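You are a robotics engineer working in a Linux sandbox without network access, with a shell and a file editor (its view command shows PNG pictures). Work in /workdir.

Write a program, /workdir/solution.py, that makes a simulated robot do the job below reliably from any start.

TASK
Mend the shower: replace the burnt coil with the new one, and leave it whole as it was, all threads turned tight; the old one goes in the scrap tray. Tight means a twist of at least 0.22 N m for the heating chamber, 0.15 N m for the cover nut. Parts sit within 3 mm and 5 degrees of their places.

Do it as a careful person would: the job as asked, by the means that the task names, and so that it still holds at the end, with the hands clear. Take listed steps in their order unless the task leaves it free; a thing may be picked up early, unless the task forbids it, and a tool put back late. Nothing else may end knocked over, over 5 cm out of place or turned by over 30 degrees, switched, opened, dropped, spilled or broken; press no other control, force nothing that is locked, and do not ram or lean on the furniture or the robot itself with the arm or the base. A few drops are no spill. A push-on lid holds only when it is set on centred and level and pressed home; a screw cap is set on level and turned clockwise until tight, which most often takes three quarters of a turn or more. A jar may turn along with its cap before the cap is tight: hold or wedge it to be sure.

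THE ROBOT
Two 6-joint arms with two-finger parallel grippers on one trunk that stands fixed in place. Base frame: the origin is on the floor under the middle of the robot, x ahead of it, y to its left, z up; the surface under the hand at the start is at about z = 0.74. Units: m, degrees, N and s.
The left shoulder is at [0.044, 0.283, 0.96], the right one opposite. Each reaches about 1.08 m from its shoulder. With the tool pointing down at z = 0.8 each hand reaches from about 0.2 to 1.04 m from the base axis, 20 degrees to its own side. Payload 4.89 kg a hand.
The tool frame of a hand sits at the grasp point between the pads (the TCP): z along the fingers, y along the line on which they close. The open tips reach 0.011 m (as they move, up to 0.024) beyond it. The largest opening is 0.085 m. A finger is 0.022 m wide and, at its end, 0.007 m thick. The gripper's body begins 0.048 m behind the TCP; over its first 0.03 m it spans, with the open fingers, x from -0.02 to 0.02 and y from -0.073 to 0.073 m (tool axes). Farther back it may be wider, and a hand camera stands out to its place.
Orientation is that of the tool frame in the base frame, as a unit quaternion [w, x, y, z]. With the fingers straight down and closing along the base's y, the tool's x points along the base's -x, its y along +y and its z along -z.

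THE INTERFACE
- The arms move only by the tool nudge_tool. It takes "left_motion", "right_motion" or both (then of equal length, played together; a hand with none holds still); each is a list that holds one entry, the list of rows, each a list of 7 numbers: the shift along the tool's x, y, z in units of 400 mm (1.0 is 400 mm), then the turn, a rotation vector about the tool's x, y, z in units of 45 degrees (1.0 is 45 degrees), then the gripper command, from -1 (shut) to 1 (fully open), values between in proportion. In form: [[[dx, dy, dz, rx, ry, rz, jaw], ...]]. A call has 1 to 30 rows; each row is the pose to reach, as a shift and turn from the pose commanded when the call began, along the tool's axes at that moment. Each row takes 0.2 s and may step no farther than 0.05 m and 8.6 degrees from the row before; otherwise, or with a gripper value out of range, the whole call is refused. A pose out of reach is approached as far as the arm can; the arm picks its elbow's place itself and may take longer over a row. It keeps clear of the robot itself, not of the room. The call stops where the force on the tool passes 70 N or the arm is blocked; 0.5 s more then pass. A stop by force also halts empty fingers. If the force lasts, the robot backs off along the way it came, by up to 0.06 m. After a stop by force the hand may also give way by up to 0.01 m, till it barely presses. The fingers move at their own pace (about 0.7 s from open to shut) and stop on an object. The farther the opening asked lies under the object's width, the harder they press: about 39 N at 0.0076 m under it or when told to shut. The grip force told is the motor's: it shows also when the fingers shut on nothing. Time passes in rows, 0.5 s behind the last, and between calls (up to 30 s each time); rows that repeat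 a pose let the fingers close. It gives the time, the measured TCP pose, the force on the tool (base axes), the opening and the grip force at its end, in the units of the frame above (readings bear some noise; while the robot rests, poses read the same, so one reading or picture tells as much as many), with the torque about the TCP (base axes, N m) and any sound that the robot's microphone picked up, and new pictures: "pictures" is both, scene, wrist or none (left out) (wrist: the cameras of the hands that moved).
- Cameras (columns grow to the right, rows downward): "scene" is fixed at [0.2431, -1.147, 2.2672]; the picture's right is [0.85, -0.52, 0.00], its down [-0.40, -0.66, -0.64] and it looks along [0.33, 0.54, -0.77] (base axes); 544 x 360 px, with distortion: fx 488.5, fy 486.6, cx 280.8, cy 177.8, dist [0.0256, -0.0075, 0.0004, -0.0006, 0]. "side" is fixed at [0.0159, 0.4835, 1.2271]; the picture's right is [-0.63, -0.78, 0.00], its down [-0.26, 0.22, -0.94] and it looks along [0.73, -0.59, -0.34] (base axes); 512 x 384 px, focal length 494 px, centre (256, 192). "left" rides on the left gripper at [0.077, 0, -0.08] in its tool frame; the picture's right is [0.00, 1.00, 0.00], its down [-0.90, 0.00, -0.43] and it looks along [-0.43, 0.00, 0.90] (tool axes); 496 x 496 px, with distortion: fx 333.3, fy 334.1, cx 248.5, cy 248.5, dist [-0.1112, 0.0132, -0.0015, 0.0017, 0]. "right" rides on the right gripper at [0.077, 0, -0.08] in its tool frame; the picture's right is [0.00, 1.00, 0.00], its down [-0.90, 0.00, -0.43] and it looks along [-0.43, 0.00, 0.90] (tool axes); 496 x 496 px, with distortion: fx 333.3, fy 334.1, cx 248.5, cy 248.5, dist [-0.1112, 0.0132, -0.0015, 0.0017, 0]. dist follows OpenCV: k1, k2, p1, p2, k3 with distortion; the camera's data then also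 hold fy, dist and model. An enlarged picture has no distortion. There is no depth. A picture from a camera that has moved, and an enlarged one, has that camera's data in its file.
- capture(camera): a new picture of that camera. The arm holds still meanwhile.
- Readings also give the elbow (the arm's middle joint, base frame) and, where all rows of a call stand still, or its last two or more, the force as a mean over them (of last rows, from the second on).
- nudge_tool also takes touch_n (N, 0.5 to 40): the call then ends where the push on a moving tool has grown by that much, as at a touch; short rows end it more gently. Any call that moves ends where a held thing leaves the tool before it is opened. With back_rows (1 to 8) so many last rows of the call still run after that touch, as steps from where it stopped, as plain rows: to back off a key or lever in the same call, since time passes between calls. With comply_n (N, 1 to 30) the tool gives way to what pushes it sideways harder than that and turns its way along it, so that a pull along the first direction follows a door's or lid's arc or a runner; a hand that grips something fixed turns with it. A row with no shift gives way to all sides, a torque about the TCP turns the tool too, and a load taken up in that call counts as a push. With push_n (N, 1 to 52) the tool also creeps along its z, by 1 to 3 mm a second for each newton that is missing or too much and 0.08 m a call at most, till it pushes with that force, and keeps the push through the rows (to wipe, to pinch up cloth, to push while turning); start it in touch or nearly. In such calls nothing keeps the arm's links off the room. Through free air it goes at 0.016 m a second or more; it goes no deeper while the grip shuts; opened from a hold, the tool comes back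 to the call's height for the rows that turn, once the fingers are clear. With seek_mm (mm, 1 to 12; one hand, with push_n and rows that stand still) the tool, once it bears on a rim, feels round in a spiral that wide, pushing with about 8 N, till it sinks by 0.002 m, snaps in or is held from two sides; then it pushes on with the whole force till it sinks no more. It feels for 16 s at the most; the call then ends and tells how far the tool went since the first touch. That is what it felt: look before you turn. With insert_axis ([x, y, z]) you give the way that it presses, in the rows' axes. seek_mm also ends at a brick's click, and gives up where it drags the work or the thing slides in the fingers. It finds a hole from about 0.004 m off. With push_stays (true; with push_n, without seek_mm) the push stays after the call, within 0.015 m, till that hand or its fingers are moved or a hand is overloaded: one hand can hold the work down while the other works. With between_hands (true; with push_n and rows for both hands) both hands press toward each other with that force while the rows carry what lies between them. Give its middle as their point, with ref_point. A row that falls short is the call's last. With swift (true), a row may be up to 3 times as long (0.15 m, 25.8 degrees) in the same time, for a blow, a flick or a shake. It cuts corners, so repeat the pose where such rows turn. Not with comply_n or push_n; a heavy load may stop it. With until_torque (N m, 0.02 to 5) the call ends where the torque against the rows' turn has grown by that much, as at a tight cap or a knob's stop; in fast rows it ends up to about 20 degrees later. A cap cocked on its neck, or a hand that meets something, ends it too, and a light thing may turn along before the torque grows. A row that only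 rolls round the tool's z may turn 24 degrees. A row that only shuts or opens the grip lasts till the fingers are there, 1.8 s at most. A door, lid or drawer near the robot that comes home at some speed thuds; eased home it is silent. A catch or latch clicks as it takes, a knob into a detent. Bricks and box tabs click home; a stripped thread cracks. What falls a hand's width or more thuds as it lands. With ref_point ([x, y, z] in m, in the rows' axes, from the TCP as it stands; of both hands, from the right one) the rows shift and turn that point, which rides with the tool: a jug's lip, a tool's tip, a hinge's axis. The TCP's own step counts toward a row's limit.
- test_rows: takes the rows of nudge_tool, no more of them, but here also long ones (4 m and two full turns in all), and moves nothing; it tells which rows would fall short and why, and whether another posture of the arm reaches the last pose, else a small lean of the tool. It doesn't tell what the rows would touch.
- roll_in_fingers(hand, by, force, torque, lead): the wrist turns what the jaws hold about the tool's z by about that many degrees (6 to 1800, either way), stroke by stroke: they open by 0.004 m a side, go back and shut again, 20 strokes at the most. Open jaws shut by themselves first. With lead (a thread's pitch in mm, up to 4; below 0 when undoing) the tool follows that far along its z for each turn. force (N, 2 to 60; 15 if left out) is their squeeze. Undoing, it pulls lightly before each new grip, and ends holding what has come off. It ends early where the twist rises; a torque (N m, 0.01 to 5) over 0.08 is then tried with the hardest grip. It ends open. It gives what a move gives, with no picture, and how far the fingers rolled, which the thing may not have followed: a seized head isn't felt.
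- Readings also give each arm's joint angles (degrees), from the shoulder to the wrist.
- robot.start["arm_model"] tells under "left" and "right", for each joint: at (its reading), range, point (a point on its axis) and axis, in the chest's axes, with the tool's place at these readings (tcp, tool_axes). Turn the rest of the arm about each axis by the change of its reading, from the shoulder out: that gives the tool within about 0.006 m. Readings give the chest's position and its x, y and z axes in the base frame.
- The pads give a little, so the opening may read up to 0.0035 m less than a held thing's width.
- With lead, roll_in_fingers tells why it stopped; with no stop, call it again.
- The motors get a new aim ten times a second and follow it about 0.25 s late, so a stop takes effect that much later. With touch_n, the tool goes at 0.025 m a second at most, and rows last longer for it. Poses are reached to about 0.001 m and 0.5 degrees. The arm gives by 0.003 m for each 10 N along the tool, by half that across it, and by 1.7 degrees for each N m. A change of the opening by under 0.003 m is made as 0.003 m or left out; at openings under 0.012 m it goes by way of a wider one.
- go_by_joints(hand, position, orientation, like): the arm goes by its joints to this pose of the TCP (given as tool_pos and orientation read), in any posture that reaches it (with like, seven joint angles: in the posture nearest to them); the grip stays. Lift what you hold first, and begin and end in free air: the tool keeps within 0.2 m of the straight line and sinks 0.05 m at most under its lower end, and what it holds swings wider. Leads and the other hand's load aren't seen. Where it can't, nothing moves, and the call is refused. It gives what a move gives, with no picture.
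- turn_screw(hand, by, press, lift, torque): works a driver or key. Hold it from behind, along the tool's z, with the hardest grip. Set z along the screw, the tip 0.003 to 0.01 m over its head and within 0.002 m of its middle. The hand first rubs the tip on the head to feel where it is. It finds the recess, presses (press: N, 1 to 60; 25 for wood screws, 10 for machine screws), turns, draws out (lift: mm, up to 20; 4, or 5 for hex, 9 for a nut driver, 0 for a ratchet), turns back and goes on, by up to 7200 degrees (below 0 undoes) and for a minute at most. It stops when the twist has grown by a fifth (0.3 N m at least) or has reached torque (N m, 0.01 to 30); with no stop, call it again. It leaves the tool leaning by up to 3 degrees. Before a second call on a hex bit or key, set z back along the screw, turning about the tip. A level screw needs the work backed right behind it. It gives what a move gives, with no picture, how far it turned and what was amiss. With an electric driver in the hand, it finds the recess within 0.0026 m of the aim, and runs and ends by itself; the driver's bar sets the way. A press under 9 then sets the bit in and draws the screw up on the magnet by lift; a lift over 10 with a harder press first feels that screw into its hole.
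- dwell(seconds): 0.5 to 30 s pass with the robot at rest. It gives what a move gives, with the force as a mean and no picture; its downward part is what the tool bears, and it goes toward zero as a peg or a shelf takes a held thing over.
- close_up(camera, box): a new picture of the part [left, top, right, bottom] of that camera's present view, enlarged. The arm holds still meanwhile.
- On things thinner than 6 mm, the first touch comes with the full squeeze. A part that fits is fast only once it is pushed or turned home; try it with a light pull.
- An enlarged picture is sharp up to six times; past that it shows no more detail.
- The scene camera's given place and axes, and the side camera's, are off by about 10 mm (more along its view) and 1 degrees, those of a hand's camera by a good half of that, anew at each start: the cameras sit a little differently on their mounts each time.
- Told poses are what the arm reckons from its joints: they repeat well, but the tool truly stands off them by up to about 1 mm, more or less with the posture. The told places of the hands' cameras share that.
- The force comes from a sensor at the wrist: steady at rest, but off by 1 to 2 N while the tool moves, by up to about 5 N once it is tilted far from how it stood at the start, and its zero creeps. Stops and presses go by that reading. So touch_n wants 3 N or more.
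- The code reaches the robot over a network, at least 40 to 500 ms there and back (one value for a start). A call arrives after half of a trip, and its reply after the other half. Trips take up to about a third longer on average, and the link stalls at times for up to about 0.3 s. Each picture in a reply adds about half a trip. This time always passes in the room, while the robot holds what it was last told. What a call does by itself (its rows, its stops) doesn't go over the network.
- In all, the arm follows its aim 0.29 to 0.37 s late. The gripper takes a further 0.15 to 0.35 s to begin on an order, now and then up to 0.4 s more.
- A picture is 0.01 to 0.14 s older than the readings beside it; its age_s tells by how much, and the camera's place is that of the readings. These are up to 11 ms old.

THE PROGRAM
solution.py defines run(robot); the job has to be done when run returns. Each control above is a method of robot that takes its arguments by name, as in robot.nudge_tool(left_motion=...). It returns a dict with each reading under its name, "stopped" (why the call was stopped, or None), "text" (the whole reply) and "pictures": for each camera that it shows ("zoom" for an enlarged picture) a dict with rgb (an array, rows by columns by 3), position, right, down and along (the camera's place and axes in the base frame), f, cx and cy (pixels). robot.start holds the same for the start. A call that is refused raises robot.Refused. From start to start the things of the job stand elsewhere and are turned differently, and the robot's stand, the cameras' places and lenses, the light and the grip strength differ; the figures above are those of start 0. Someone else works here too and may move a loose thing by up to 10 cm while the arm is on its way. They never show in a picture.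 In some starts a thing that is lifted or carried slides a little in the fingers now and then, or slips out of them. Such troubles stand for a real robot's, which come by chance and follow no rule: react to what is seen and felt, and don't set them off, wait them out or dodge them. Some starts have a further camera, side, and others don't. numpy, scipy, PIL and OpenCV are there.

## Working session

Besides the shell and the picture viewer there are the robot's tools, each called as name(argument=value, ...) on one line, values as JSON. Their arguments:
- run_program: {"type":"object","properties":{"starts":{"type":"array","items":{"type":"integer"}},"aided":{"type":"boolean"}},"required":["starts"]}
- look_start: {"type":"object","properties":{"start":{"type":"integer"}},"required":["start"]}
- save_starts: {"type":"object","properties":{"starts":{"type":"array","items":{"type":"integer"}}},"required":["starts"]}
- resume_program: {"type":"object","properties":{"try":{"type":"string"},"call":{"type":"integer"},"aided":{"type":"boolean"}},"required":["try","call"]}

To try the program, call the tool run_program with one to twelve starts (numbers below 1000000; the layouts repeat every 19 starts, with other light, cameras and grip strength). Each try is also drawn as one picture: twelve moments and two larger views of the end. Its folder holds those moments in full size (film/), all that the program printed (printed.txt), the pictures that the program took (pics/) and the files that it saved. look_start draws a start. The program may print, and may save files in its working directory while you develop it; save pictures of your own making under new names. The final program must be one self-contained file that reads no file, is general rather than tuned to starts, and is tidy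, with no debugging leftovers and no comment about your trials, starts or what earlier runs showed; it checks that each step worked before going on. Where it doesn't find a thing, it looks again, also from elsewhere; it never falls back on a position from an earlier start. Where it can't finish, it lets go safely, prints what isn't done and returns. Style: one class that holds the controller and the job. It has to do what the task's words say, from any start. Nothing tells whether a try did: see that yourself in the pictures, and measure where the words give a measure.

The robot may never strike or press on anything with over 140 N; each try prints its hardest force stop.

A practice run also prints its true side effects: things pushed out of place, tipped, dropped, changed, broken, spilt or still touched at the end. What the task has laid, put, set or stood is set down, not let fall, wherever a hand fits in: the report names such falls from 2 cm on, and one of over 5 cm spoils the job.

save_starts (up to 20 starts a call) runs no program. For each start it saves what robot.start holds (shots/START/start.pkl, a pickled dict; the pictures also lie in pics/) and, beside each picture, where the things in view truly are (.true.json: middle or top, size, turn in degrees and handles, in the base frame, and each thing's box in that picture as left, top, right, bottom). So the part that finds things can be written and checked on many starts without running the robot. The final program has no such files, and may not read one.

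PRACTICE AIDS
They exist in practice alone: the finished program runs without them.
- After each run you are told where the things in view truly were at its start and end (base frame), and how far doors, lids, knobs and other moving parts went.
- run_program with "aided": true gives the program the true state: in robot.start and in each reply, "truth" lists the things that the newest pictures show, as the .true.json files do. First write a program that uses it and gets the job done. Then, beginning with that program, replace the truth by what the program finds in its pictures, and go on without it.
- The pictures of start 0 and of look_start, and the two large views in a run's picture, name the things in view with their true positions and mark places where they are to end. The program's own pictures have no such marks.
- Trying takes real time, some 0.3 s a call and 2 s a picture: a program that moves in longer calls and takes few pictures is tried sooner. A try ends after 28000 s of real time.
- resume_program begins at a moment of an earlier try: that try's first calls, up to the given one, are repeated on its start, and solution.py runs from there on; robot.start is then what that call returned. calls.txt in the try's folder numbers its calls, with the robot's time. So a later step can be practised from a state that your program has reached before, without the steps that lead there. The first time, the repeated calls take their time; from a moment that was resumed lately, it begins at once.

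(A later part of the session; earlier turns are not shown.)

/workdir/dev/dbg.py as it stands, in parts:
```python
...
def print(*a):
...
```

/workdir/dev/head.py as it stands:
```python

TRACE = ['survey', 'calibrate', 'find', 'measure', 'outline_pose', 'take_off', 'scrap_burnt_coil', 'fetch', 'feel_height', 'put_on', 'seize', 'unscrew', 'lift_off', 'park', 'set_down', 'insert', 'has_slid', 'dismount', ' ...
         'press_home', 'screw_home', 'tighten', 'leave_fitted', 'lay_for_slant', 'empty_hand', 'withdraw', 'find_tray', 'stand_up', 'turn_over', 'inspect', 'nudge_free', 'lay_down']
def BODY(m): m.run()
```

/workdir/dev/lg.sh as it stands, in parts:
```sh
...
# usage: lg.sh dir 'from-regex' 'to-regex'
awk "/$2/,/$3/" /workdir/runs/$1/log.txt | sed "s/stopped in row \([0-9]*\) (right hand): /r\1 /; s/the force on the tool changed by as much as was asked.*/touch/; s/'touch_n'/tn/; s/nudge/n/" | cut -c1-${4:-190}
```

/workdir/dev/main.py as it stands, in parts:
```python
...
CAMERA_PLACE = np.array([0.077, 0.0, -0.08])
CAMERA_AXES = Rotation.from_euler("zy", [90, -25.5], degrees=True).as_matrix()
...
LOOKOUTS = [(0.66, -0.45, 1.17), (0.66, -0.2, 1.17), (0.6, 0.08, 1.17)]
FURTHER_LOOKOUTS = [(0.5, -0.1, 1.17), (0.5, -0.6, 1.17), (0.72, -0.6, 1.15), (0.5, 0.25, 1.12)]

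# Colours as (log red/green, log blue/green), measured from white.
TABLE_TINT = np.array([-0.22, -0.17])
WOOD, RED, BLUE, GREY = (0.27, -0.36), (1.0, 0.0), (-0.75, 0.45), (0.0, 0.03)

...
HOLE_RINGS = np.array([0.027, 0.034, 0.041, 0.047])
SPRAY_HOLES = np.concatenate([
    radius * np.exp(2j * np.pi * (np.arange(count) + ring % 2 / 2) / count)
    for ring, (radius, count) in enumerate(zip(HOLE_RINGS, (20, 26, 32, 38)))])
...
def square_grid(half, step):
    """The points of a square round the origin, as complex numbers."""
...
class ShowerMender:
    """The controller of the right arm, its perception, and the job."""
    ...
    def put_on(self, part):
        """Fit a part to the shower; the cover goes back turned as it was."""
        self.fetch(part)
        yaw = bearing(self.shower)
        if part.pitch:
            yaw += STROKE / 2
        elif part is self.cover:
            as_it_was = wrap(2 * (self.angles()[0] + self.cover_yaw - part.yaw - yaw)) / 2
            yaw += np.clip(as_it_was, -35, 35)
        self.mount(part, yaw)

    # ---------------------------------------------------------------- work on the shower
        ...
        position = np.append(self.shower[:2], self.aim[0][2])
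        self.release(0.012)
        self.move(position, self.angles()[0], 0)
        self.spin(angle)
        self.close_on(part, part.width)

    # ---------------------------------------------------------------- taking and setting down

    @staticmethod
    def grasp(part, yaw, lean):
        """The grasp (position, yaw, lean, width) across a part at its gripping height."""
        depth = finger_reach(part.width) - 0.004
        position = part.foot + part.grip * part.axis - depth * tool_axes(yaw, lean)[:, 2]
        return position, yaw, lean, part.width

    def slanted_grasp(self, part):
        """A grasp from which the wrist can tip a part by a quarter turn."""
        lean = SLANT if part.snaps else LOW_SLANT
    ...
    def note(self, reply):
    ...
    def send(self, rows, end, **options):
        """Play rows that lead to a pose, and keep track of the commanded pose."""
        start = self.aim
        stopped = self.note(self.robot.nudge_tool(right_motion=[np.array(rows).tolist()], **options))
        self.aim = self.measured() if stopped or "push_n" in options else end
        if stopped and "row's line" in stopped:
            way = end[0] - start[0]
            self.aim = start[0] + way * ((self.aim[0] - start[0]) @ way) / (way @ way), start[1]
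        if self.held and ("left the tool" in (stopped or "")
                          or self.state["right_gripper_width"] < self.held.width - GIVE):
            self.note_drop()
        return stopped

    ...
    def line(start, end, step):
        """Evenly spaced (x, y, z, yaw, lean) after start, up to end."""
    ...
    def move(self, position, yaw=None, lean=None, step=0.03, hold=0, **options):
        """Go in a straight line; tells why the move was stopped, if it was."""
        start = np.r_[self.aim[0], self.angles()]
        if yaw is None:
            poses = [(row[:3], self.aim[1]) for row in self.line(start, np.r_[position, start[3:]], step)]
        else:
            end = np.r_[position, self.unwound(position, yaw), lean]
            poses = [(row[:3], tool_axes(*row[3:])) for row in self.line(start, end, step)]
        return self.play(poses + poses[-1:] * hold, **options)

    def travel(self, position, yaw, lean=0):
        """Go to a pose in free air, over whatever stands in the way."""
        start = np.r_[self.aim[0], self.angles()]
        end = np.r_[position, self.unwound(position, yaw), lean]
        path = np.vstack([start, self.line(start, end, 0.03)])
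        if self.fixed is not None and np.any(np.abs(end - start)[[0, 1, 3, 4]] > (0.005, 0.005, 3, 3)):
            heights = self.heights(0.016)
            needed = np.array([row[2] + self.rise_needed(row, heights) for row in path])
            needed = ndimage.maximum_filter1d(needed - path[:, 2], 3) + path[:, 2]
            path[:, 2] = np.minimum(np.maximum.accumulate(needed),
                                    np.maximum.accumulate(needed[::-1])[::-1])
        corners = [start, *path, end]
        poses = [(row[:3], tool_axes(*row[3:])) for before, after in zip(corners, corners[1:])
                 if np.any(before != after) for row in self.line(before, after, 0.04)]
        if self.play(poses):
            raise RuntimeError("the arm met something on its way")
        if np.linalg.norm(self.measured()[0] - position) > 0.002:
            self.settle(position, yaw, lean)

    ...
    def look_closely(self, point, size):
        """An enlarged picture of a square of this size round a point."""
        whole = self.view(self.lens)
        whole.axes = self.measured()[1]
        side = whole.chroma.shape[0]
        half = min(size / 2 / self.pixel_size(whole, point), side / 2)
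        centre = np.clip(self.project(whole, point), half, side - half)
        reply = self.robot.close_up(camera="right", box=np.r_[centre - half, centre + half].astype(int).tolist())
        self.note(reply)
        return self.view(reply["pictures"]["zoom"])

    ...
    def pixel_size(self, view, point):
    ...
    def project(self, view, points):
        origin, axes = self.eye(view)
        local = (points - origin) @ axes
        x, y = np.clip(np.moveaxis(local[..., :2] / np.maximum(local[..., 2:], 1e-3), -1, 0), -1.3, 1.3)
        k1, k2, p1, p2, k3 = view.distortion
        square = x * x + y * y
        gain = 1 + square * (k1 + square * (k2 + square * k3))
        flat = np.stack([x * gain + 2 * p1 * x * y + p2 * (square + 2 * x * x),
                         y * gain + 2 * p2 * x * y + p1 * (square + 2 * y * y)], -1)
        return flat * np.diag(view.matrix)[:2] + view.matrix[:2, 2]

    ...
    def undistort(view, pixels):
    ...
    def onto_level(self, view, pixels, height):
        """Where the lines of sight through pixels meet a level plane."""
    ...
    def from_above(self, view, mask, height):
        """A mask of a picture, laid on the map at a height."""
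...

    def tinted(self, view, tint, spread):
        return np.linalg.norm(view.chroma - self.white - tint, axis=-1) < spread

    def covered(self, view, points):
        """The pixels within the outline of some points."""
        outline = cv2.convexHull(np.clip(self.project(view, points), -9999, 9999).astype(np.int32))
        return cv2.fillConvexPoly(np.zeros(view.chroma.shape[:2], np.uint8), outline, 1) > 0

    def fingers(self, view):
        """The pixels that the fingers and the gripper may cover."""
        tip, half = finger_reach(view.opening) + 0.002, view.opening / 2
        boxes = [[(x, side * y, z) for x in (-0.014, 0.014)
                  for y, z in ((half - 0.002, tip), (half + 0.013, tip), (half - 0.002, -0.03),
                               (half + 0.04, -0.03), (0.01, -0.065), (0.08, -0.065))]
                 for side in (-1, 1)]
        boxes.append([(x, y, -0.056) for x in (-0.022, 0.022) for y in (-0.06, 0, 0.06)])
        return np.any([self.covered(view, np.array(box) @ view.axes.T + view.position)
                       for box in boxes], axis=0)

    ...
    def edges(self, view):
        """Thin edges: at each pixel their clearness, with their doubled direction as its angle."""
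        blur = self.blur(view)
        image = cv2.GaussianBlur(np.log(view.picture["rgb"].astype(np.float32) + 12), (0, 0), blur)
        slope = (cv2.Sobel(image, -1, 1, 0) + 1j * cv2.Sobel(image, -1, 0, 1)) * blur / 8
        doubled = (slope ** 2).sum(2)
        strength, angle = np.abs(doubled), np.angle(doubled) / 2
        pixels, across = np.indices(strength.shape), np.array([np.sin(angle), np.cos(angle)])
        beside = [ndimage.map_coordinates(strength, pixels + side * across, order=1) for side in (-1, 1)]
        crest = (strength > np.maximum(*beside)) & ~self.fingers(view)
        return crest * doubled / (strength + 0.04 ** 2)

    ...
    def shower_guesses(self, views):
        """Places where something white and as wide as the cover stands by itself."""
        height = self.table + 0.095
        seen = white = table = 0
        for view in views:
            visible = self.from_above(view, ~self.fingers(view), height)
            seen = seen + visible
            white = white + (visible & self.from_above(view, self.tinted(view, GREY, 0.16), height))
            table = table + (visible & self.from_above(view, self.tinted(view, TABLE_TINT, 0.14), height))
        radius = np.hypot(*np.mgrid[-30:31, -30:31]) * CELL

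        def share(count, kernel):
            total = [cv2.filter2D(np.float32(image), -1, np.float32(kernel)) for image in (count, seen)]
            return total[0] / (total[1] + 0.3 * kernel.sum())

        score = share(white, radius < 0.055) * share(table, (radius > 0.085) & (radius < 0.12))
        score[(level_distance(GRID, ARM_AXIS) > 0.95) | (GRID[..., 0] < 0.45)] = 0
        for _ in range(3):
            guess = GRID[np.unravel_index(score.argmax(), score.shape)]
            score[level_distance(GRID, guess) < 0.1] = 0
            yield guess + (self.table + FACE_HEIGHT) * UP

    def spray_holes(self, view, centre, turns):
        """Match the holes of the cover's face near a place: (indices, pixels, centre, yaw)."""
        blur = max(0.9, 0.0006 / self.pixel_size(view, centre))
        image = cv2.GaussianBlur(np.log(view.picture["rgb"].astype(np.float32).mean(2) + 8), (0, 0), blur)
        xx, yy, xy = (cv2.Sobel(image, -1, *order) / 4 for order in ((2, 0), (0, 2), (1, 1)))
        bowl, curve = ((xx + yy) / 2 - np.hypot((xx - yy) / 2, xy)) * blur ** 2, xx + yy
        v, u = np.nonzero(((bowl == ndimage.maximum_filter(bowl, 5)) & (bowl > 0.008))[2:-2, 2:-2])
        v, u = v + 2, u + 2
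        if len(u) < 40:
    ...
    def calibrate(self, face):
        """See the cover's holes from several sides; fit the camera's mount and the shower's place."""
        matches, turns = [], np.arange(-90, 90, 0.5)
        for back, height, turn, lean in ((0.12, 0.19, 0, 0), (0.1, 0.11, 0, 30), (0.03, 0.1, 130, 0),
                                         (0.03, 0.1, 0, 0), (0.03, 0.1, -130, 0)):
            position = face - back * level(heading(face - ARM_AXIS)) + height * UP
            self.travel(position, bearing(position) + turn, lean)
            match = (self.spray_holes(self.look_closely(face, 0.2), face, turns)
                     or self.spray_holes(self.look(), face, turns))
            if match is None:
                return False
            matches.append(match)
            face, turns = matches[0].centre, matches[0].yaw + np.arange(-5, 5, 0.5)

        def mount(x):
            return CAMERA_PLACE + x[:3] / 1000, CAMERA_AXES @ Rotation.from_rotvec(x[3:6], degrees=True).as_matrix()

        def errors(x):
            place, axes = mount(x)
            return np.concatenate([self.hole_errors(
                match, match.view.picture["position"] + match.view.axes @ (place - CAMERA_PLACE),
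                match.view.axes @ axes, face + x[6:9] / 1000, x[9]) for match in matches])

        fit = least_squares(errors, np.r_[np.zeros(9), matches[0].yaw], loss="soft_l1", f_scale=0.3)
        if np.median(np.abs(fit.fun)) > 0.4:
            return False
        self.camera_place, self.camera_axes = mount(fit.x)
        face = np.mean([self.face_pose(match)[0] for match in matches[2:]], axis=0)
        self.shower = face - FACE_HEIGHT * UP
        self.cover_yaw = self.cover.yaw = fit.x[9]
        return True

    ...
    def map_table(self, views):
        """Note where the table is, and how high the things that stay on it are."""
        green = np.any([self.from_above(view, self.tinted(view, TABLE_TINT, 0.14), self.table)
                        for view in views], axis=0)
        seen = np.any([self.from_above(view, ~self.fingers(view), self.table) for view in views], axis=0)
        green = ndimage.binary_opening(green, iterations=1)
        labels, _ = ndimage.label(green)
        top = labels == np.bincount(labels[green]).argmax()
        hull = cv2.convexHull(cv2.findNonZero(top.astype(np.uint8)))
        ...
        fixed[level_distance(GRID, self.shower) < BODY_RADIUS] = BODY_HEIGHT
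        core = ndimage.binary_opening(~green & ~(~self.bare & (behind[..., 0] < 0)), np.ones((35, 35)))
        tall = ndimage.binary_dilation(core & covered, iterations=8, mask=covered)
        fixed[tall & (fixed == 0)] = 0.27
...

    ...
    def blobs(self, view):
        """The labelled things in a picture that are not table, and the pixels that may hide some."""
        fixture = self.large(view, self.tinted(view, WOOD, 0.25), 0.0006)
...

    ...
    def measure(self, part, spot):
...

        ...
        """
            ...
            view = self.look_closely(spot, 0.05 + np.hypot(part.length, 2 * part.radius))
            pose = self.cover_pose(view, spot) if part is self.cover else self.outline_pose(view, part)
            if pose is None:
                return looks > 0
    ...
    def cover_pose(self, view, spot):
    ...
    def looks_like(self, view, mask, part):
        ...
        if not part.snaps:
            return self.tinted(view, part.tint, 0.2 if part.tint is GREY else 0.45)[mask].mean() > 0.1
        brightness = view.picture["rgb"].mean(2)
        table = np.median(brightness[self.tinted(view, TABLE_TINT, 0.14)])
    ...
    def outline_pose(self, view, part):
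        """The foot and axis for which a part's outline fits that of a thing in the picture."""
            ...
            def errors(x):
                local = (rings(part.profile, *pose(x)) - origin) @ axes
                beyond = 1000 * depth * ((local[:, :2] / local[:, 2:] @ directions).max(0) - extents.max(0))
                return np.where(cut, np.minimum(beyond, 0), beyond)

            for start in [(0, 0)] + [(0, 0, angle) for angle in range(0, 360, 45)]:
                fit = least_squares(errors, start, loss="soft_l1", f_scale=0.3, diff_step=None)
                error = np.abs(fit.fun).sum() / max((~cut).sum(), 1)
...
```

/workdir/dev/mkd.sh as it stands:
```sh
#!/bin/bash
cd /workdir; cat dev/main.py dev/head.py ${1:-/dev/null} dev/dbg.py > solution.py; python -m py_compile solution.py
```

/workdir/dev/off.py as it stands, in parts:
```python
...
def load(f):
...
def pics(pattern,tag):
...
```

```bash
cd /workdir; python - <<'E'
p='dev/main.py'; s=open(p).read()
def rep(a,b,n=1):
    global s
    assert s.count(a)==n,(a,s.count(a)); s=s.replace(a,b)
rep("""        stopped = self.note(self.robot.nudge_tool(right_motion=[np.array(rows).tolist()], **options))
""","""        reply = self.robot.nudge_tool(right_motion=[np.array(rows).tolist()], **options)
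        stopped = self.note(reply)
""")
rep("""            poses = [(row[:3], self.aim[1]) for row in self.line(start, np.r_[position, start[3:]], step)]
""","""            end = np.r_[position, start[3:]]
            poses = [(row[:3], self.aim[1]) for row in self.line(start, end, step)]
""")
rep("""        if self.fixed is not None and np.any(np.abs(end - start)[[0, 1, 3, 4]] > (0.005, 0.005, 3, 3)):
""","""        sideways = np.any(np.abs(end - start)[[0, 1, 3, 4]] > (0.005, 0.005, 3, 3))
        if sideways and self.fixed is not None:
""")
rep("""        reply = self.robot.close_up(camera="right", box=np.r_[centre - half, centre + half].astype(int).tolist())
""","""        box = np.r_[centre - half, centre + half].astype(int)
        reply = self.robot.close_up(camera="right", box=box.tolist())
""")
rep("""        x, y = np.clip(np.moveaxis(local[..., :2] / np.maximum(local[..., 2:], 1e-3), -1, 0), -1.3, 1.3)
""","""        flat = local[..., :2] / np.maximum(local[..., 2:], 1e-3)
        x, y = np.moveaxis(np.clip(flat, -1.3, 1.3), -1, 0)
""")
rep("""        flat = np.stack([x * gain + 2 * p1 * x * y + p2 * (square + 2 * x * x),
                         y * gain + 2 * p2 * x * y + p1 * (square + 2 * y * y)], -1)
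        return flat * np""","""        bent = np.stack([x * gain + 2 * p1 * x * y + p2 * (square + 2 * x * x),
                         y * gain + 2 * p2 * x * y + p1 * (square + 2 * y * y)], -1)
        return bent * np""")
rep("""        beside = [ndimage.map_coordinates(strength, pixels + side * across, order=1) for side in (-1, 1)]
""","""        beside = [ndimage.map_coordinates(strength, pixels + side * across, order=1)
                  for side in (-1, 1)]
""")
rep("""    def tinted(self, view, tint, spread):
        return np.linalg.norm(view.chroma - self.white - tint, axis=-1) < spread
""","""    def tinted(self, view, tint, spread):
        return np.linalg.norm(view.chroma - self.white - tint, axis=-1) < spread

    def green(self, view):
        \"\"\"The pixels that have the table's colour.\"\"\"
        return self.tinted(view, TABLE_TINT, 0.14)
""")
s=s.replace("self.tinted(view, TABLE_TINT, 0.14)","self.green(view)").replace("        return self.green(view)\n","        return self.tinted(view, TABLE_TINT, 0.14)\n")
rep("""            total = [cv2.filter2D(np.float32(image), -1, np.float32(kernel)) for image in (count, seen)]
            return total[0] / (total[1] + 0.3 * kernel.sum())
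""","""            some, whole = (cv2.filter2D(np.float32(image), -1, np.float32(kernel))
                           for image in (count, seen))
            return some / (whole + 0.3 * kernel.sum())
""")
a=s.index("    def spray_holes("); b=s.index("    @staticmethod\n    def hole_errors")
s=s[:a]+'''    def dark_dots(self, view, blur):
        """The pixels at the middles of small dark dots, and how marked each is."""
        image = np.log(view.picture["rgb"].astype(np.float32).mean(2) + 8)
        image = cv2.GaussianBlur(image, (0, 0), blur)
        xx, yy, xy = (cv2.Sobel(image, -1, *order) / 4 for order in ((2, 0), (0, 2), (1, 1)))
        bowl, curve = ((xx + yy) / 2 - np.hypot((xx - yy) / 2, xy)) * blur ** 2, xx + yy
        peaks = (bowl == ndimage.maximum_filter(bowl, 5)) & (bowl > 0.008)
        v, u = np.argwhere(peaks[2:-2, 2:-2]).T + 2
        neighbours = (curve[v, u - 1], curve[v, u + 1]), (curve[v - 1, u], curve[v + 1, u])
        shifts = [(before - after) / (2 * (before + after - 2 * curve[v, u]) - 1e-9)
                  for before, after in neighbours]
        return np.c_[u, v] + np.clip(shifts, -1, 1).T, bowl[v, u]

    @staticmethod
    def ring_fit(dots):
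        """The centre and scale with which most dots lie on the cover's rings of holes."""
        centres = square_grid(0.06, 0.003)
        on_face = np.abs(np.abs(dots - centres[:, None]) - HOLE_RINGS.mean()) < 0.013
        centres = centres[on_face.sum(1).argmax()] + square_grid(0.018, 0.0008)
        radii, scales = np.abs(dots - centres[:, None]), np.arange(0.85, 1.16, 0.0125)
        fine = np.arange(0, 0.3, 0.0001)
        on_ring = np.exp(-(np.abs(fine[:, None] - HOLE_RINGS).min(1) / 0.0008) ** 2)
        votes = np.array([on_ring[(radii * scale / 0.0001).astype(int)].sum(1) for scale in scales])
        scale, centre = np.unravel_index(votes.argmax(), votes.shape)
        return centres[centre], scales[scale]

    def spray_holes(self, view, centre, turns):
        """Match the holes of the cover's face near a place, trying it at several yaws."""
        pixels, strength = self.dark_dots(view, max(0.9, 0.0006 / self.pixel_size(view, centre)))
        if len(pixels) < 40:
            return None
        dots = (self.onto_level(view, pixels, centre[2]) - centre) @ [1, 1j, 0]
        near = np.abs(dots) < 0.1
        if near.sum() < 40:
            return None
        near &= strength > 0.4 * np.sort(strength[near])[-40]
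        pixels, dots = pixels[near], dots[near]
        shift, scale = self.ring_fit(dots)
        plane = np.c_[dots.real, dots.imag]
        tree = cKDTree(plane)

        def pairs(turn):
            model = SPRAY_HOLES * np.exp(1j * np.radians(turn)) / scale + shift
            return tree.query(np.c_[model.real, model.imag])

        yaw = max(turns, key=lambda turn: np.exp(-(pairs(turn)[0] / 0.0012) ** 2).sum())
        misses, partners = pairs(yaw)
        found = misses < 0.0018
        pattern = np.c_[SPRAY_HOLES.real, SPRAY_HOLES.imag]
        for _ in range(2):
            if found.sum() <= 30:
                return None
            warp, _ = cv2.findHomography(pattern[found], plane[partners[found]])
            if warp is None:
                return None
            misses, partners = tree.query(cv2.perspectiveTransform(pattern[None], warp)[0])
            found = misses < 0.0007
        if found.sum() < 50:
            return None
        return SimpleNamespace(view=view, holes=SPRAY_HOLES[found], yaw=yaw,
                               flat=self.undistort(view, pixels[partners[found]]),
                               centre=centre + [shift.real, shift.imag, 0])

'''+s[b:]
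rep('''"""See the cover's holes from several sides; fit the camera's mount and the shower's place."""''','''"""Fit the camera's mount and the shower's place to several views of the cover's holes."""''')
rep("""        for back, height, turn, lean in ((0.12, 0.19, 0, 0), (0.1, 0.11, 0, 30), (0.03, 0.1, 130, 0),
                                         (0.03, 0.1, 0, 0), (0.03, 0.1, -130, 0)):
""","""        for back, height, turn, lean in COVER_VIEWS:
""")
rep("""(0.5, 0.25, 1.12)]
""","""(0.5, 0.25, 1.12)]
# The hand's poses for calibrating on the cover: back from it, above it, turned, leaning.
COVER_VIEWS = [(0.12, 0.19, 0, 0), (0.1, 0.11, 0, 30),
               (0.03, 0.1, 130, 0), (0.03, 0.1, 0, 0), (0.03, 0.1, -130, 0)]
""")
rep("""            return CAMERA_PLACE + x[:3] / 1000, CAMERA_AXES @ Rotation.from_rotvec(x[3:6], degrees=True).as_matrix()
""","""            turn = Rotation.from_rotvec(x[3:6], degrees=True).as_matrix()
            return CAMERA_PLACE + x[:3] / 1000, CAMERA_AXES @ turn
""")
a=s.index("        green = np.any([self.from_above("); b=s.index("        green = ndimage.binary_opening(green")
s=s[:a]+'''        green, seen = np.any([[self.from_above(view, mask, self.table)
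                               for mask in (self.green(view), ~self.fingers(view))]
                              for view in views], axis=0)
'''+s[b:]
rep("""        core = ndimage.binary_opening(~green & ~(~self.bare & (behind[..., 0] < 0)), np.ones((35, 35)))
""","""        unknown = ~green & (self.bare | (behind[..., 0] >= 0))
        core = ndimage.binary_opening(unknown, np.ones((35, 35)))
""")
rep('''"""The labelled things in a picture that are not table, and the pixels that may hide some."""''','''"""The labelled things on the table in a picture, and the pixels that may hide some."""''')
rep("""            pose = self.cover_pose(view, spot) if part is self.cover else self.outline_pose(view, part)
""","""            if part is self.cover:
                pose = self.cover_pose(view, spot)
            else:
                pose = self.outline_pose(view, part)
""")
rep("""            return self.tinted(view, part.tint, 0.2 if part.tint is GREY else 0.45)[mask].mean() > 0.1
""","""            spread = 0.2 if part.tint is GREY else 0.45
            return self.tinted(view, part.tint, spread)[mask].mean() > 0.1
""")
rep("""                beyond = 1000 * depth * ((local[:, :2] / local[:, 2:] @ directions).max(0) - extents.max(0))
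""","""                expected = (local[:, :2] / local[:, 2:] @ directions).max(0)
                beyond = 1000 * depth * (expected - extents.max(0))
""")
rep(", f_scale=0.3, diff_step=None)",", f_scale=0.3)")
rep("""    def covered(self, view, points):""","""    def silhouette(self, view, points):""")
s=s.replace("self.covered(view","self.silhouette(view")
open(p,'w').write(s)
E
awk 'length>100{print FNR": "$0}' dev/main.py; grep -n "self.green\|TABLE_TINT" dev/main.py; cd dev; python t14.py | cut -c1-300; python - <<'E'
from off import *
import importlib, main_v4 as O
n=0
for f in list(pics('024_start10[0-3]','measure spray'))+list(pics('024_start10[0-1]','calibrate')):
    m,v=load(f); o=O.ShowerMender(m.robot); o.__dict__.update(m.__dict__)
    if 'spray cover' not in v.truth: continue
    c=np.array(v.truth['spray cover']['centre'])+[0,0,0.031]
    a,b=(x.spray_holes(v,c,np.arange(-90,90,.5)) for x in (m,o))
    print((a is None and b is None) or (a.yaw==b.yaw and np.allclose(a.flat,b.flat) and np.allclose(a.centre,b.centre)),end=' ')
E
cd ..; dev/mkd.sh
```

```text
41:TABLE_TINT = np.array([-0.22, -0.17])
902:        return self.tinted(view, TABLE_TINT, 0.14)
999:            self.white = table - TABLE_TINT
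1022:            table = table + (visible & self.from_above(view, self.green(view), height))
1159:                               for mask in (self.green(view), ~self.fingers(view))]
1220:        things = ~self.green(view) & ~hidden
1314:        table = np.median(brightness[self.green(view)])
[5, 6, 8, 151, 184, 319] [4, 6, 183] [6, 7] [9, 5, 134, 344, 38] [9, 198, 9, 10] [10, 13, 620, 33, 98] [2, 5, 8, 263, 522] [5, 6, 9, 322, 284, 183] [6, 3, 170] [5, 7, 95] [2, 5] [7, 5] [7, 7, 12] [2, 3, 310, 346, 596] [2, 5, 10, 477, 222] [3, 8] [8, 6, 65] [11, 10, 286, 18] [5, 5, 10, 184] [6, 4] [2
True True True True True True True True True True True True True True True True True True 
```

run_program(starts=[146,147,148,149,150,151,152,153,154,155,156,157], aided=true)

```text
start 146: the program ran to its end; ended at 708 s after 328 calls; force stops 0; side effects: none; picture: runs/028_start146/film.png
truly, at the start (base frame, m): spray cover middle [0.81, -0.1, 0.859], turned -90.0 degrees; rubber washer middle [0.81, -0.1, 0.907], turned -90.0 degrees; new coil middle [0.661, -0.391, 0.753], turned -34.0 degrees; cover nut middle [0.81, -0.1, 0.921], turned -90.0 degrees; shower scrap top [0.77, 0.23, 0.744], turned -90.0 degrees
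truly, at the end (base frame, m): spray cover middle [0.81, -0.1, 0.859], turned -89.0 degrees; rubber washer middle [0.81, -0.1, 0.907], turned -90.0 degrees; new coil middle [0.81, -0.1, 0.834], turned -172.0 degrees; heating chamber middle [0.81, -0.1, 0.869], turned 145.0 degrees; cover nut middle [0.81, -0.1, 0.921], turned 123.0 degrees; burnt coil middle [0.767, 0.228, 0.769], turned -67.0 degrees; shower scrap top [0.77, 0.23, 0.744], turned -90.0 degrees
t=708.1 calls=328 wall=937 cpu=15 The shower is mended.

start 147: the program ran to its end; ended at 670 s after 318 calls; force stops 0; side effects: none; picture: runs/028_start147/film.png
truly, at the start (base frame, m): spray cover middle [0.91, -0.2, 0.859], turned -90.0 degrees; rubber washer middle [0.91, -0.2, 0.907], turned -90.0 degrees; new coil middle [0.913, -0.537, 0.753], turned -12.0 degrees; cover nut middle [0.91, -0.2, 0.921], turned -90.0 degrees; shower scrap top [0.87, 0.13, 0.744], turned -90.0 degrees
truly, at the end (base frame, m): spray cover middle [0.911, -0.2, 0.859], turned -90.0 degrees; rubber washer middle [0.909, -0.2, 0.907], turned -90.0 degrees; new coil middle [0.91, -0.2, 0.834], turned 176.0 degrees; heating chamber middle [0.91, -0.2, 0.869], turned 152.0 degrees; cover nut middle [0.91, -0.2, 0.921], turned -22.0 degrees; burnt coil middle [0.866, 0.127, 0.769], turned -73.0 degrees; shower scrap top [0.87, 0.13, 0.744], turned -90.0 degrees
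t=669.8 calls=318 wall=892 cpu=13 The shower is mended.

start 148: the program ran to its end; ended at 636 s after 325 calls; force stops 0; side effects: none; picture: runs/028_start148/film.png
truly, at the start (base frame, m): spray cover middle [0.81, -0.15, 0.859], turned -90.0 degrees; rubber washer middle [0.81, -0.15, 0.907], turned -90.0 degrees; new coil middle [0.8, -0.45, 0.753], turned -172.0 degrees; cover nut middle [0.81, -0.15, 0.921], turned -90.0 degrees; shower scrap top [0.77, 0.18, 0.744], turned -90.0 degrees
truly, at the end (base frame, m): spray cover middle [0.81, -0.15, 0.859], turned -90.0 degrees; rubber washer middle [0.81, -0.15, 0.907], turned -34.0 degrees; new coil middle [0.81, -0.15, 0.834], turned 179.0 degrees; heating chamber middle [0.81, -0.15, 0.869], turned 137.0 degrees; cover nut middle [0.81, -0.15, 0.921], turned -25.0 degrees; burnt coil middle [0.765, 0.176, 0.769], turned -68.0 degrees; shower scrap top [0.77, 0.18, 0.744], turned -90.0 degrees
t=635.7 calls=325 wall=874 cpu=13 The shower is mended.

start 149: the program ran to its end; ended at 707 s after 308 calls; force stops 0; side effects: none; picture: runs/028_start149/film.png
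truly, at the start (base frame, m): spray cover middle [0.86, -0.1, 0.859], turned -90.0 degrees; rubber washer middle [0.86, -0.1, 0.907], turned -90.0 degrees; new coil middle [0.832, -0.392, 0.753], turned -133.0 degrees; cover nut middle [0.86, -0.1, 0.921], turned -90.0 degrees; shower scrap top [0.82, 0.23, 0.744], turned -90.0 degrees
truly, at the end (base frame, m): spray cover middle [0.861, -0.1, 0.859], turned -88.0 degrees; rubber washer middle [0.86, -0.1, 0.907], turned -89.0 degrees; new coil middle [0.86, -0.1, 0.834], turned -134.0 degrees; heating chamber middle [0.86, -0.1, 0.869], turned 150.0 degrees; cover nut middle [0.86, -0.1, 0.921], turned -22.0 degrees; burnt coil middle [0.818, 0.229, 0.769], turned -70.0 degrees; shower scrap top [0.82, 0.23, 0.744], turned -90.0 degrees
t=707.2 calls=308 wall=931 cpu=13 The shower is mended.

start 150: the program ran to its end; ended at 594 s after 310 calls; force stops 0; side effects: none; picture: runs/028_start150/film.png
truly, at the start (base frame, m): spray cover middle [0.86, -0.2, 0.859], turned -90.0 degrees; rubber washer middle [0.86, -0.2, 0.907], turned -90.0 degrees; new coil middle [0.788, -0.391, 0.753], turned -51.0 degrees; cover nut middle [0.86, -0.2, 0.921], turned -90.0 degrees; shower scrap top [0.82, 0.13, 0.744], turned -90.0 degrees
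truly, at the end (base frame, m): spray cover middle [0.861, -0.2, 0.859], turned -90.0 degrees; rubber washer middle [0.86, -0.2, 0.907], turned -91.0 degrees; new coil middle [0.86, -0.2, 0.834], turned -165.0 degrees; heating chamber middle [0.86, -0.2, 0.869], turned 149.0 degrees; cover nut middle [0.86, -0.2, 0.921], turned -23.0 degrees; burnt coil middle [0.815, 0.127, 0.769], turned -68.0 degrees; shower scrap top [0.82, 0.13, 0.744], turned -90.0 degrees
t=594.2 calls=310 wall=809 cpu=13 The shower is mended.

start 151: the program ran to its end; ended at 627 s after 311 calls; force stops 0; side effects: none; picture: runs/028_start151/film.png
truly, at the start (base frame, m): spray cover middle [0.76, -0.15, 0.859], turned -90.0 degrees; rubber washer middle [0.76, -0.15, 0.907], turned -90.0 degrees; new coil middle [0.753, -0.27, 0.753], turned 62.0 degrees; cover nut middle [0.76, -0.15, 0.921], turned -90.0 degrees; shower scrap top [0.72, 0.18, 0.744], turned -90.0 degrees; scrap tray middle [0.72, 0.18, 0.751], turned -90.0 degrees
truly, at the end (base frame, m): spray cover middle [0.761, -0.151, 0.859], turned -91.0 degrees; rubber washer middle [0.76, -0.151, 0.907], turned -92.0 degrees; new coil middle [0.76, -0.15, 0.834], turned -169.0 degrees; heating chamber middle [0.76, -0.15, 0.869], turned 146.0 degrees; cover nut middle [0.76, -0.15, 0.921], turned -39.0 degrees; burnt coil middle [0.717, 0.175, 0.769], turned -67.0 degrees; shower scrap top [0.72, 0.18, 0.744], turned -90.0 degrees
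t=627.1 calls=311 wall=880 cpu=13 The shower is mended.

start 152: the program ran to its end; ended at 684 s after 318 calls; force stops 0; side effects: none; picture: runs/028_start152/film.png
truly, at the start (base frame, m): spray cover middle [0.76, -0.1, 0.859], turned -90.0 degrees; rubber washer middle [0.76, -0.1, 0.907], turned -90.0 degrees; new coil middle [0.783, -0.382, 0.753], turned -135.0 degrees; cover nut middle [0.76, -0.1, 0.921], turned -90.0 degrees; shower scrap top [0.72, 0.23, 0.744], turned -90.0 degrees
truly, at the end (base frame, m): spray cover middle [0.76, -0.1, 0.859], turned -88.0 degrees; rubber washer middle [0.759, -0.1, 0.907], turned -88.0 degrees; new coil middle [0.76, -0.1, 0.834], turned -175.0 degrees; heating chamber middle [0.76, -0.1, 0.869], turned 144.0 degrees; cover nut middle [0.76, -0.1, 0.921], turned -27.0 degrees; burnt coil middle [0.717, 0.228, 0.769], turned -68.0 degrees; shower scrap top [0.72, 0.23, 0.744], turned -90.0 degrees
t=684.3 calls=318 wall=946 cpu=13 The shower is mended.

start 153: the program ran to its end; ended at 559 s after 296 calls; force stops 0; side effects: none; picture: runs/028_start153/film.png
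truly, at the start (base frame, m): spray cover middle [0.91, -0.2, 0.859], turned -90.0 degrees; rubber washer middle [0.91, -0.2, 0.907], turned -90.0 degrees; new coil middle [0.771, -0.262, 0.753], turned 98.0 degrees; cover nut middle [0.91, -0.2, 0.921], turned -90.0 degrees; shower scrap top [0.87, 0.13, 0.744], turned -90.0 degrees
truly, at the end (base frame, m): spray cover middle [0.911, -0.2, 0.859], turned -90.0 degrees; rubber washer middle [0.909, -0.2, 0.907], turned -90.0 degrees; new coil middle [0.91, -0.2, 0.834], turned -174.0 degrees; heating chamber middle [0.91, -0.2, 0.869], turned 149.0 degrees; cover nut middle [0.91, -0.2, 0.921], turned -21.0 degrees; burnt coil middle [0.866, 0.127, 0.769], turned -70.0 degrees; shower scrap top [0.87, 0.13, 0.744], turned -90.0 degrees
t=558.9 calls=296 wall=777 cpu=11 The shower is mended.

start 154: the program ran to its end; ended at 599 s after 309 calls; force stops 0; side effects: none; picture: runs/028_start154/film.png
truly, at the start (base frame, m): spray cover middle [0.91, -0.2, 0.859], turned -90.0 degrees; rubber washer middle [0.91, -0.2, 0.907], turned -90.0 degrees; new coil middle [0.821, -0.222, 0.753], turned -100.0 degrees; cover nut middle [0.91, -0.2, 0.921], turned -90.0 degrees; shower scrap top [0.87, 0.13, 0.744], turned -90.0 degrees
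truly, at the end (base frame, m): spray cover middle [0.91, -0.2, 0.859], turned -90.0 degrees; rubber washer middle [0.909, -0.2, 0.907], turned -90.0 degrees; new coil middle [0.91, -0.2, 0.834], turned 175.0 degrees; heating chamber middle [0.91, -0.2, 0.869], turned 159.0 degrees; cover nut middle [0.91, -0.2, 0.921], turned -24.0 degrees; burnt coil middle [0.866, 0.125, 0.769], turned -74.0 degrees; shower scrap top [0.87, 0.13, 0.744], turned -90.0 degrees
t=599.4 calls=309 wall=804 cpu=12 The shower is mended.

start 155: the program ran to its end; ended at 604 s after 295 calls; force stops 0; side effects: none; picture: runs/028_start155/film.png
truly, at the start (base frame, m): spray cover middle [0.86, -0.2, 0.859], turned -90.0 degrees; rubber washer middle [0.86, -0.2, 0.907], turned -90.0 degrees; new coil middle [0.688, -0.209, 0.753], turned -68.0 degrees; cover nut middle [0.86, -0.2, 0.921], turned -90.0 degrees; shower scrap top [0.82, 0.13, 0.744], turned -90.0 degrees
truly, at the end (base frame, m): spray cover middle [0.86, -0.2, 0.859], turned -90.0 degrees; rubber washer middle [0.86, -0.2, 0.907], turned -106.0 degrees; new coil middle [0.86, -0.2, 0.834], turned -166.0 degrees; heating chamber middle [0.86, -0.2, 0.869], turned 150.0 degrees; cover nut middle [0.86, -0.2, 0.921], turned -15.0 degrees; burnt coil middle [0.815, 0.126, 0.769], turned -69.0 degrees; shower scrap top [0.82, 0.13, 0.744], turned -90.0 degrees
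t=603.6 calls=295 wall=842 cpu=11 The shower is mended.

start 156: the program ran to its end; ended at 619 s after 314 calls; force stops 0; side effects: none; picture: runs/028_start156/film.png
truly, at the start (base frame, m): spray cover middle [0.86, -0.15, 0.859], turned -90.0 degrees; rubber washer middle [0.86, -0.15, 0.907], turned -90.0 degrees; new coil middle [0.939, -0.348, 0.753], turned -30.0 degrees; cover nut middle [0.86, -0.15, 0.921], turned -90.0 degrees; shower scrap top [0.82, 0.18, 0.744], turned -90.0 degrees
truly, at the end (base frame, m): spray cover middle [0.861, -0.15, 0.859], turned -90.0 degrees; rubber washer middle [0.86, -0.15, 0.907], turned -91.0 degrees; new coil middle [0.86, -0.15, 0.834], turned -180.0 degrees; heating chamber middle [0.86, -0.15, 0.869], turned 145.0 degrees; cover nut middle [0.86, -0.15, 0.921], turned 152.0 degrees; burnt coil middle [0.817, 0.177, 0.769], turned -70.0 degrees; shower scrap top [0.82, 0.18, 0.744], turned -90.0 degrees
t=619.2 calls=314 wall=857 cpu=13 The shower is mended.

start 157: the program ran to its end; ended at 698 s after 320 calls; force stops 0; side effects: none; picture: runs/028_start157/film.png
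truly, at the start (base frame, m): spray cover middle [0.86, -0.1, 0.859], turned -90.0 degrees; rubber washer middle [0.86, -0.1, 0.907], turned -90.0 degrees; new coil middle [0.876, -0.263, 0.753], turned 96.0 degrees; cover nut middle [0.86, -0.1, 0.921], turned -90.0 degrees; shower scrap top [0.82, 0.23, 0.744], turned -90.0 degrees
truly, at the end (base frame, m): spray cover middle [0.859, -0.1, 0.859], turned -90.0 degrees; rubber washer middle [0.859, -0.1, 0.907], turned -90.0 degrees; new coil middle [0.86, -0.1, 0.834], turned -156.0 degrees; heating chamber middle [0.86, -0.1, 0.869], turned 149.0 degrees; cover nut middle [0.86, -0.1, 0.921], turned 14.0 degrees; shower scrap top [0.82, 0.23, 0.744], turned -90.0 degrees
t=697.8 calls=320 wall=939 cpu=13 The shower is mended.
```

```bash
cd /workdir; python dev/sm.py 028 12; grep -h "" runs/028_start15[01]/printed.txt | head; dev/mkd.sh dev/x4.py
```

```text
028_start146 OK
   #77 take_off(cover nut)/set_down inhand [-23.2, 3.1, 18.6] tilt 90
   take_off(cover nut) Trying again: the cover nut slipped out of the fingers.
   #105 take_off(spray cover)/set_down inhand [0.6, -0.1, 3.9] tilt 0
   take_off(spray cover) has_slid -> True
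   #107 take_off(spray cover)/has_slid inhand [-0.3, -0.4, 0.7] tilt 0
   scrap_burnt_coil() has_slid -> True
   #159 scrap_burnt_coil()/has_slid inhand [0.3, -0.4, -1.4] tilt 0
028_start147 OK
028_start148 OK
   #92 take_off(rubber washer)/set_down inhand [0.3, -1.5, 24.4] tilt 0
   take_off(rubber washer) Trying again: the rubber washer slipped out of the fingers.
   #171 put_on(new coil)/has_slid inhand [-2.5, -0.3, 1.5] tilt 91
   #264 put_on(cover nut)/mount inhand [14.5, 15.5, 101.4] tilt 0
   put_on(cover nut) Trying again: the cover nut slipped out of the fingers.
   seek put_on(cover nut) #281
028_start149 OK
   scrap_burnt_coil() #163 63 go_by_joints REFUSED it found no way there; nothing moved
028_start150 OK
   #138 take_off(heating chamber)/set_down inhand [-0.1, 2.1, -0.4] tilt 0
   #221 put_on(heating chamber)/screw_home inhand [-1.9, -0.2, -0.5] tilt 0
028_start151 OK
   #107 take_off(spray cover)/set_down inhand [2.1, -0.2, 7.0] tilt 0
   take_off(spray cover) has_slid -> True
   #109 take_off(spray cover)/has_slid inhand [0.2, 0.0, -0.4] tilt 0
   put_on(cover nut) Trying again: the fingers missed the cover nut.
   seek put_on(cover nut) #271
028_start152 OK
   #105 take_off(spray cover)/lift_off inhand [5.1, 0.0, 25.5] tilt 0
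   take_off(spray cover) Trying again: the spray cover slipped out of the fingers.
   seek put_on(cover nut) #279
028_start153 OK
028_start154 OK
   #138 take_off(heating chamber)/set_down inhand [-27.6, -2.9, 84.9] tilt 0
   take_off(heating chamber) #138 tool; the commanded pose is now the measured one heard: thud
   take_off(heating chamber) Trying again: the heating chamber slipped out of the fingers.
028_start155 OK
   #92 take_off(rubber washer)/set_down inhand [-1.1, -1.7, 23.8] tilt 0
   take_off(rubber washer) Trying again: the rubber washer slipped out of the fingers.
   seek put_on(cover nut) #255
028_start156 OK
028_start157 OK
   scrap_burnt_coil() #164 64 go_by_joints REFUSED it found no way there; nothing moved
t=594.2 calls=310 wall=809 cpu=13 The shower is mended.
t=627.1 calls=311 wall=880 cpu=13 The shower is mended.
```

```bash
cd /workdir; grep -B4 -A3 REFUSED runs/028_start149/log.txt | cut -c1-170; for s in 151 155; do grep -B7 -A5 seek_mm runs/028_start$s/log.txt | sed "s/stopped in row \([0-9]*\) (right hand): /r\1 /; s/the force on the tool changed by as much as was asked.*/touch/" | cut -c1-220; done
```

```text
  #160 t=362.8 nudge9 {'touch_n': 4} p=[809.1, 222.5, 790.8] F=[0.6, -1.5, 1.2] Tz=0.11 w=26.4 g=30.6 j6=0.3 inhand=[-0.4, 0.7, -1.3] tilt=0 STOP stopped in row 3 (right 
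  #161 t=364.4 nudge1  p=[809.0, 222.5, 790.9] F=[0.0, -1.7, 0.6] Tz=0.11 w=42.3 g=0.0 j6=0.3 
> find_tray()
  #162 t=367.4 nudge10  p=[729.2, 171.2, 979.7] F=[0.3, 0.2, -0.5] Tz=0.0 w=42.3 g=0.0 j6=0.1 
  #163 go_by_joints REFUSED it found no way there; nothing moved
  #164 t=None captu {}
< find_tray -> True  
> empty_hand()
  #267 t=521.0 go_by  p=[760.2, -150.0, 968.2] F=[-0.5, -0.2, 0.5] Tz=-0.01 w=31.2 g=35.2 j6=-159.7 inhand=[0.6, -0.2, -0.1] tilt=0 
> has_slid()
  #268 t=None close {'box': [122, 216, 353, 448]}
< has_slid -> False  
> feel_into_place(cover nut)
  #269 t=524.3 nudge9 {'touch_n': 4} p=[760.0, -150.1, 948.4] F=[-0.1, 0.0, 1.3] Tz=0.0 w=31.2 g=35.3 j6=-159.8 inhand=[1.0, 0.7, -0.9] tilt=0 STOP r9 touch
  #270 t=525.5 nudge3 {'touch_n': 4} p=[759.9, -150.1, 948.4] F=[-0.3, -0.4, 1.3] Tz=0.0 w=31.2 g=35.1 j6=-159.7 inhand=[1.0, 0.7, -0.9] tilt=0 STOP r3 touch
  #271 t=530.9 nudge3 {'push_n': 6, 'seek_mm': 5} p=[759.0, -149.9, 945.3] F=[-0.7, -0.6, 1.3] Tz=0.0 w=31.2 g=35.4 j6=-160.4 inhand=[0.9, 0.0, -0.0] tilt=0 STOP r3 it sank and bears again, or is held from two sides; the
  #272 t=532.3 nudge2 {'touch_n': 4} p=[759.0, -149.9, 945.3] F=[0.1, -0.8, 0.7] Tz=0.03 w=31.2 g=35.3 j6=-160.4 inhand=[0.9, 0.0, -0.0] tilt=0 STOP r2 touch
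< feel_into_place -> True err=[-118.1, 28.4, -178.5] truth=[0.76, -0.15, 0.928] yaw=-23.0 tilt=0 fresh=True 7.0
> screw_home(cover nut)
  #273 t=533.3 nudge1  p=[759.1, -149.8, 945.3] F=[-4.3, -1.3, 2.9] Tz=0.0 w=31.2 g=35.7 j6=-160.4 inhand=[0.8, 0.1, -0.0] tilt=0 
  #274 t=538.5 nudge18 {'until_torque': 0.09999999999999999} p=[759.3, -150.3, 944.0] F=[-3.0, -2.2, 3.5] Tz=0.02 w=31.2 g=35.4 j6=160.2 inhand=[0.7, 0.1, -0.3] tilt=0 
  #251 t=500.5 go_by  p=[860.6, -200.7, 968.4] F=[0.7, -0.7, -0.5] Tz=0.02 w=31.6 g=37.7 j6=-159.7 inhand=[0.3, -0.8, -0.5] tilt=0 
> has_slid()
  #252 t=None close {'box': [152, 227, 360, 434]}
< has_slid -> False  
> feel_into_place(cover nut)
  #253 t=503.9 nudge9 {'touch_n': 4} p=[860.5, -200.9, 948.7] F=[-0.3, -0.7, 0.1] Tz=0.01 w=31.6 g=37.5 j6=-159.7 inhand=[0.4, -1.0, -1.2] tilt=0 STOP r9 touch
  #254 t=505.3 nudge3 {'touch_n': 4} p=[860.4, -200.9, 948.6] F=[0.1, -0.5, -0.3] Tz=0.02 w=31.6 g=37.2 j6=-159.7 inhand=[0.5, -1.0, -0.3] tilt=0 STOP r3 touch
  #255 t=510.4 nudge3 {'push_n': 6, 'seek_mm': 5} p=[860.2, -200.9, 945.7] F=[0.1, -0.5, 0.0] Tz=0.0 w=31.6 g=37.0 j6=-159.7 inhand=[-0.1, -0.9, -0.2] tilt=0 STOP r3 it sank and bears again, or is held from two sides; th
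  #256 t=511.7 nudge2 {'touch_n': 4} p=[860.2, -200.9, 945.7] F=[0.9, -0.8, 0.1] Tz=0.0 w=31.6 g=37.3 j6=-159.7 inhand=[-0.1, -0.9, -0.2] tilt=0 STOP r2 touch
< feel_into_place -> True err=[-78.5, -139.5, -178.7] truth=[0.86, -0.2, 0.928] yaw=-5.0 tilt=0 fresh=True 7.6
> screw_home(cover nut)
  #257 t=512.7 nudge1  p=[860.2, -200.9, 945.7] F=[-2.3, -0.8, 2.1] Tz=0.0 w=31.6 g=37.1 j6=-159.7 inhand=[-0.2, -0.8, -0.2] tilt=0 
  #258 t=517.5 nudge18 {'until_torque': 0.09999999999999999} p=[860.3, -201.5, 944.5] F=[-3.8, -2.5, 2.1] Tz=0.03 w=31.6 g=37.9 j6=160.5 inhand=[0.6, -1.5, -0.4] tilt=0 
```

```bash
cd /workdir; cat > dev/t17.py <<'E'
import glob,re,numpy as np
n=0
for d in sorted(glob.glob('/workdir/runs/0*_start*')):
    b=d.split('/')[-1][:3]
    if b not in ('017','018','019','020','024','028'): continue
    try: L=open(d+'/log.txt').read().split('\n')
    except: continue
    n+=1
    S=None
    for k,l in enumerate(L):
        if l.startswith('  shower'): S=np.array([float(x) for x in re.findall(r'-?\d+\.\d+',l)[:3]])
        if l.startswith('PRINT') and 'slipped' in l:
            j=max(i for i in range(k) if ' p=[' in L[i]); p=np.array(eval(re.search(r' p=(\[.*?\])',L[j])[1]))/1000
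            j0=max(i for i in range(j) if ' p=[' in L[i]); p0=np.array(eval(re.search(r' p=(\[.*?\])',L[j0])[1]))/1000
            nxt=[x for x in L[k:] if x.startswith('< measure -> True') or x.startswith('> seize')][:1]
            t=re.search(r'truth=(\[.*?\]).*tilt=(\d+)',nxt[0]) if nxt else None
            print(d[-12:],l.split('the ')[1][:14],'from r=%.0f z=%.0f'%(1000*np.hypot(*(p0-S)[:2]),1000*(p0-S)[2]),'stop r=%.0f z=%.0f'%(1000*np.hypot(*(p-S)[:2]),1000*(p-S)[2]), t and 'landed r=%.0f tilt %s'%(1000*np.hypot(*(np.array(eval(t[1]))-S)[:2]),t[2]))
print(n)
E
python dev/t17.py
```

```text
/018_start23 spray cover sl from r=0 z=175 stop r=0 z=200 None
/018_start31 rubber washer  from r=0 z=226 stop r=160 z=51 landed r=154 tilt 0
/018_start37 spray cover sl from r=0 z=175 stop r=0 z=220 None
/020_start17 rubber washer  from r=173 z=25 stop r=110 z=169 landed r=143 tilt 180
s/020_start2 spray cover sl from r=4 z=176 stop r=3 z=201 None
024_start100 heating chambe from r=279 z=68 stop r=212 z=100 landed r=222 tilt 0
024_start103 rubber washer  from r=0 z=226 stop r=143 z=97 landed r=124 tilt 0
024_start103 cover nut slip from r=158 z=28 stop r=130 z=86 landed r=160 tilt 0
024_start105 rubber washer  from r=172 z=51 stop r=172 z=33 landed r=172 tilt 0
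028_start146 cover nut slip from r=0 z=229 stop r=150 z=53 landed r=129 tilt 90
028_start148 rubber washer  from r=0 z=226 stop r=159 z=50 landed r=157 tilt 0
028_start148 cover nut slip from r=150 z=27 stop r=117 z=129 landed r=138 tilt 0
028_start152 spray cover sl from r=3 z=176 stop r=3 z=202 None
028_start154 heating chambe from r=0 z=204 stop r=140 z=153 landed r=112 tilt 0
028_start155 rubber washer  from r=0 z=227 stop r=171 z=50 landed r=169 tilt 0
55
```

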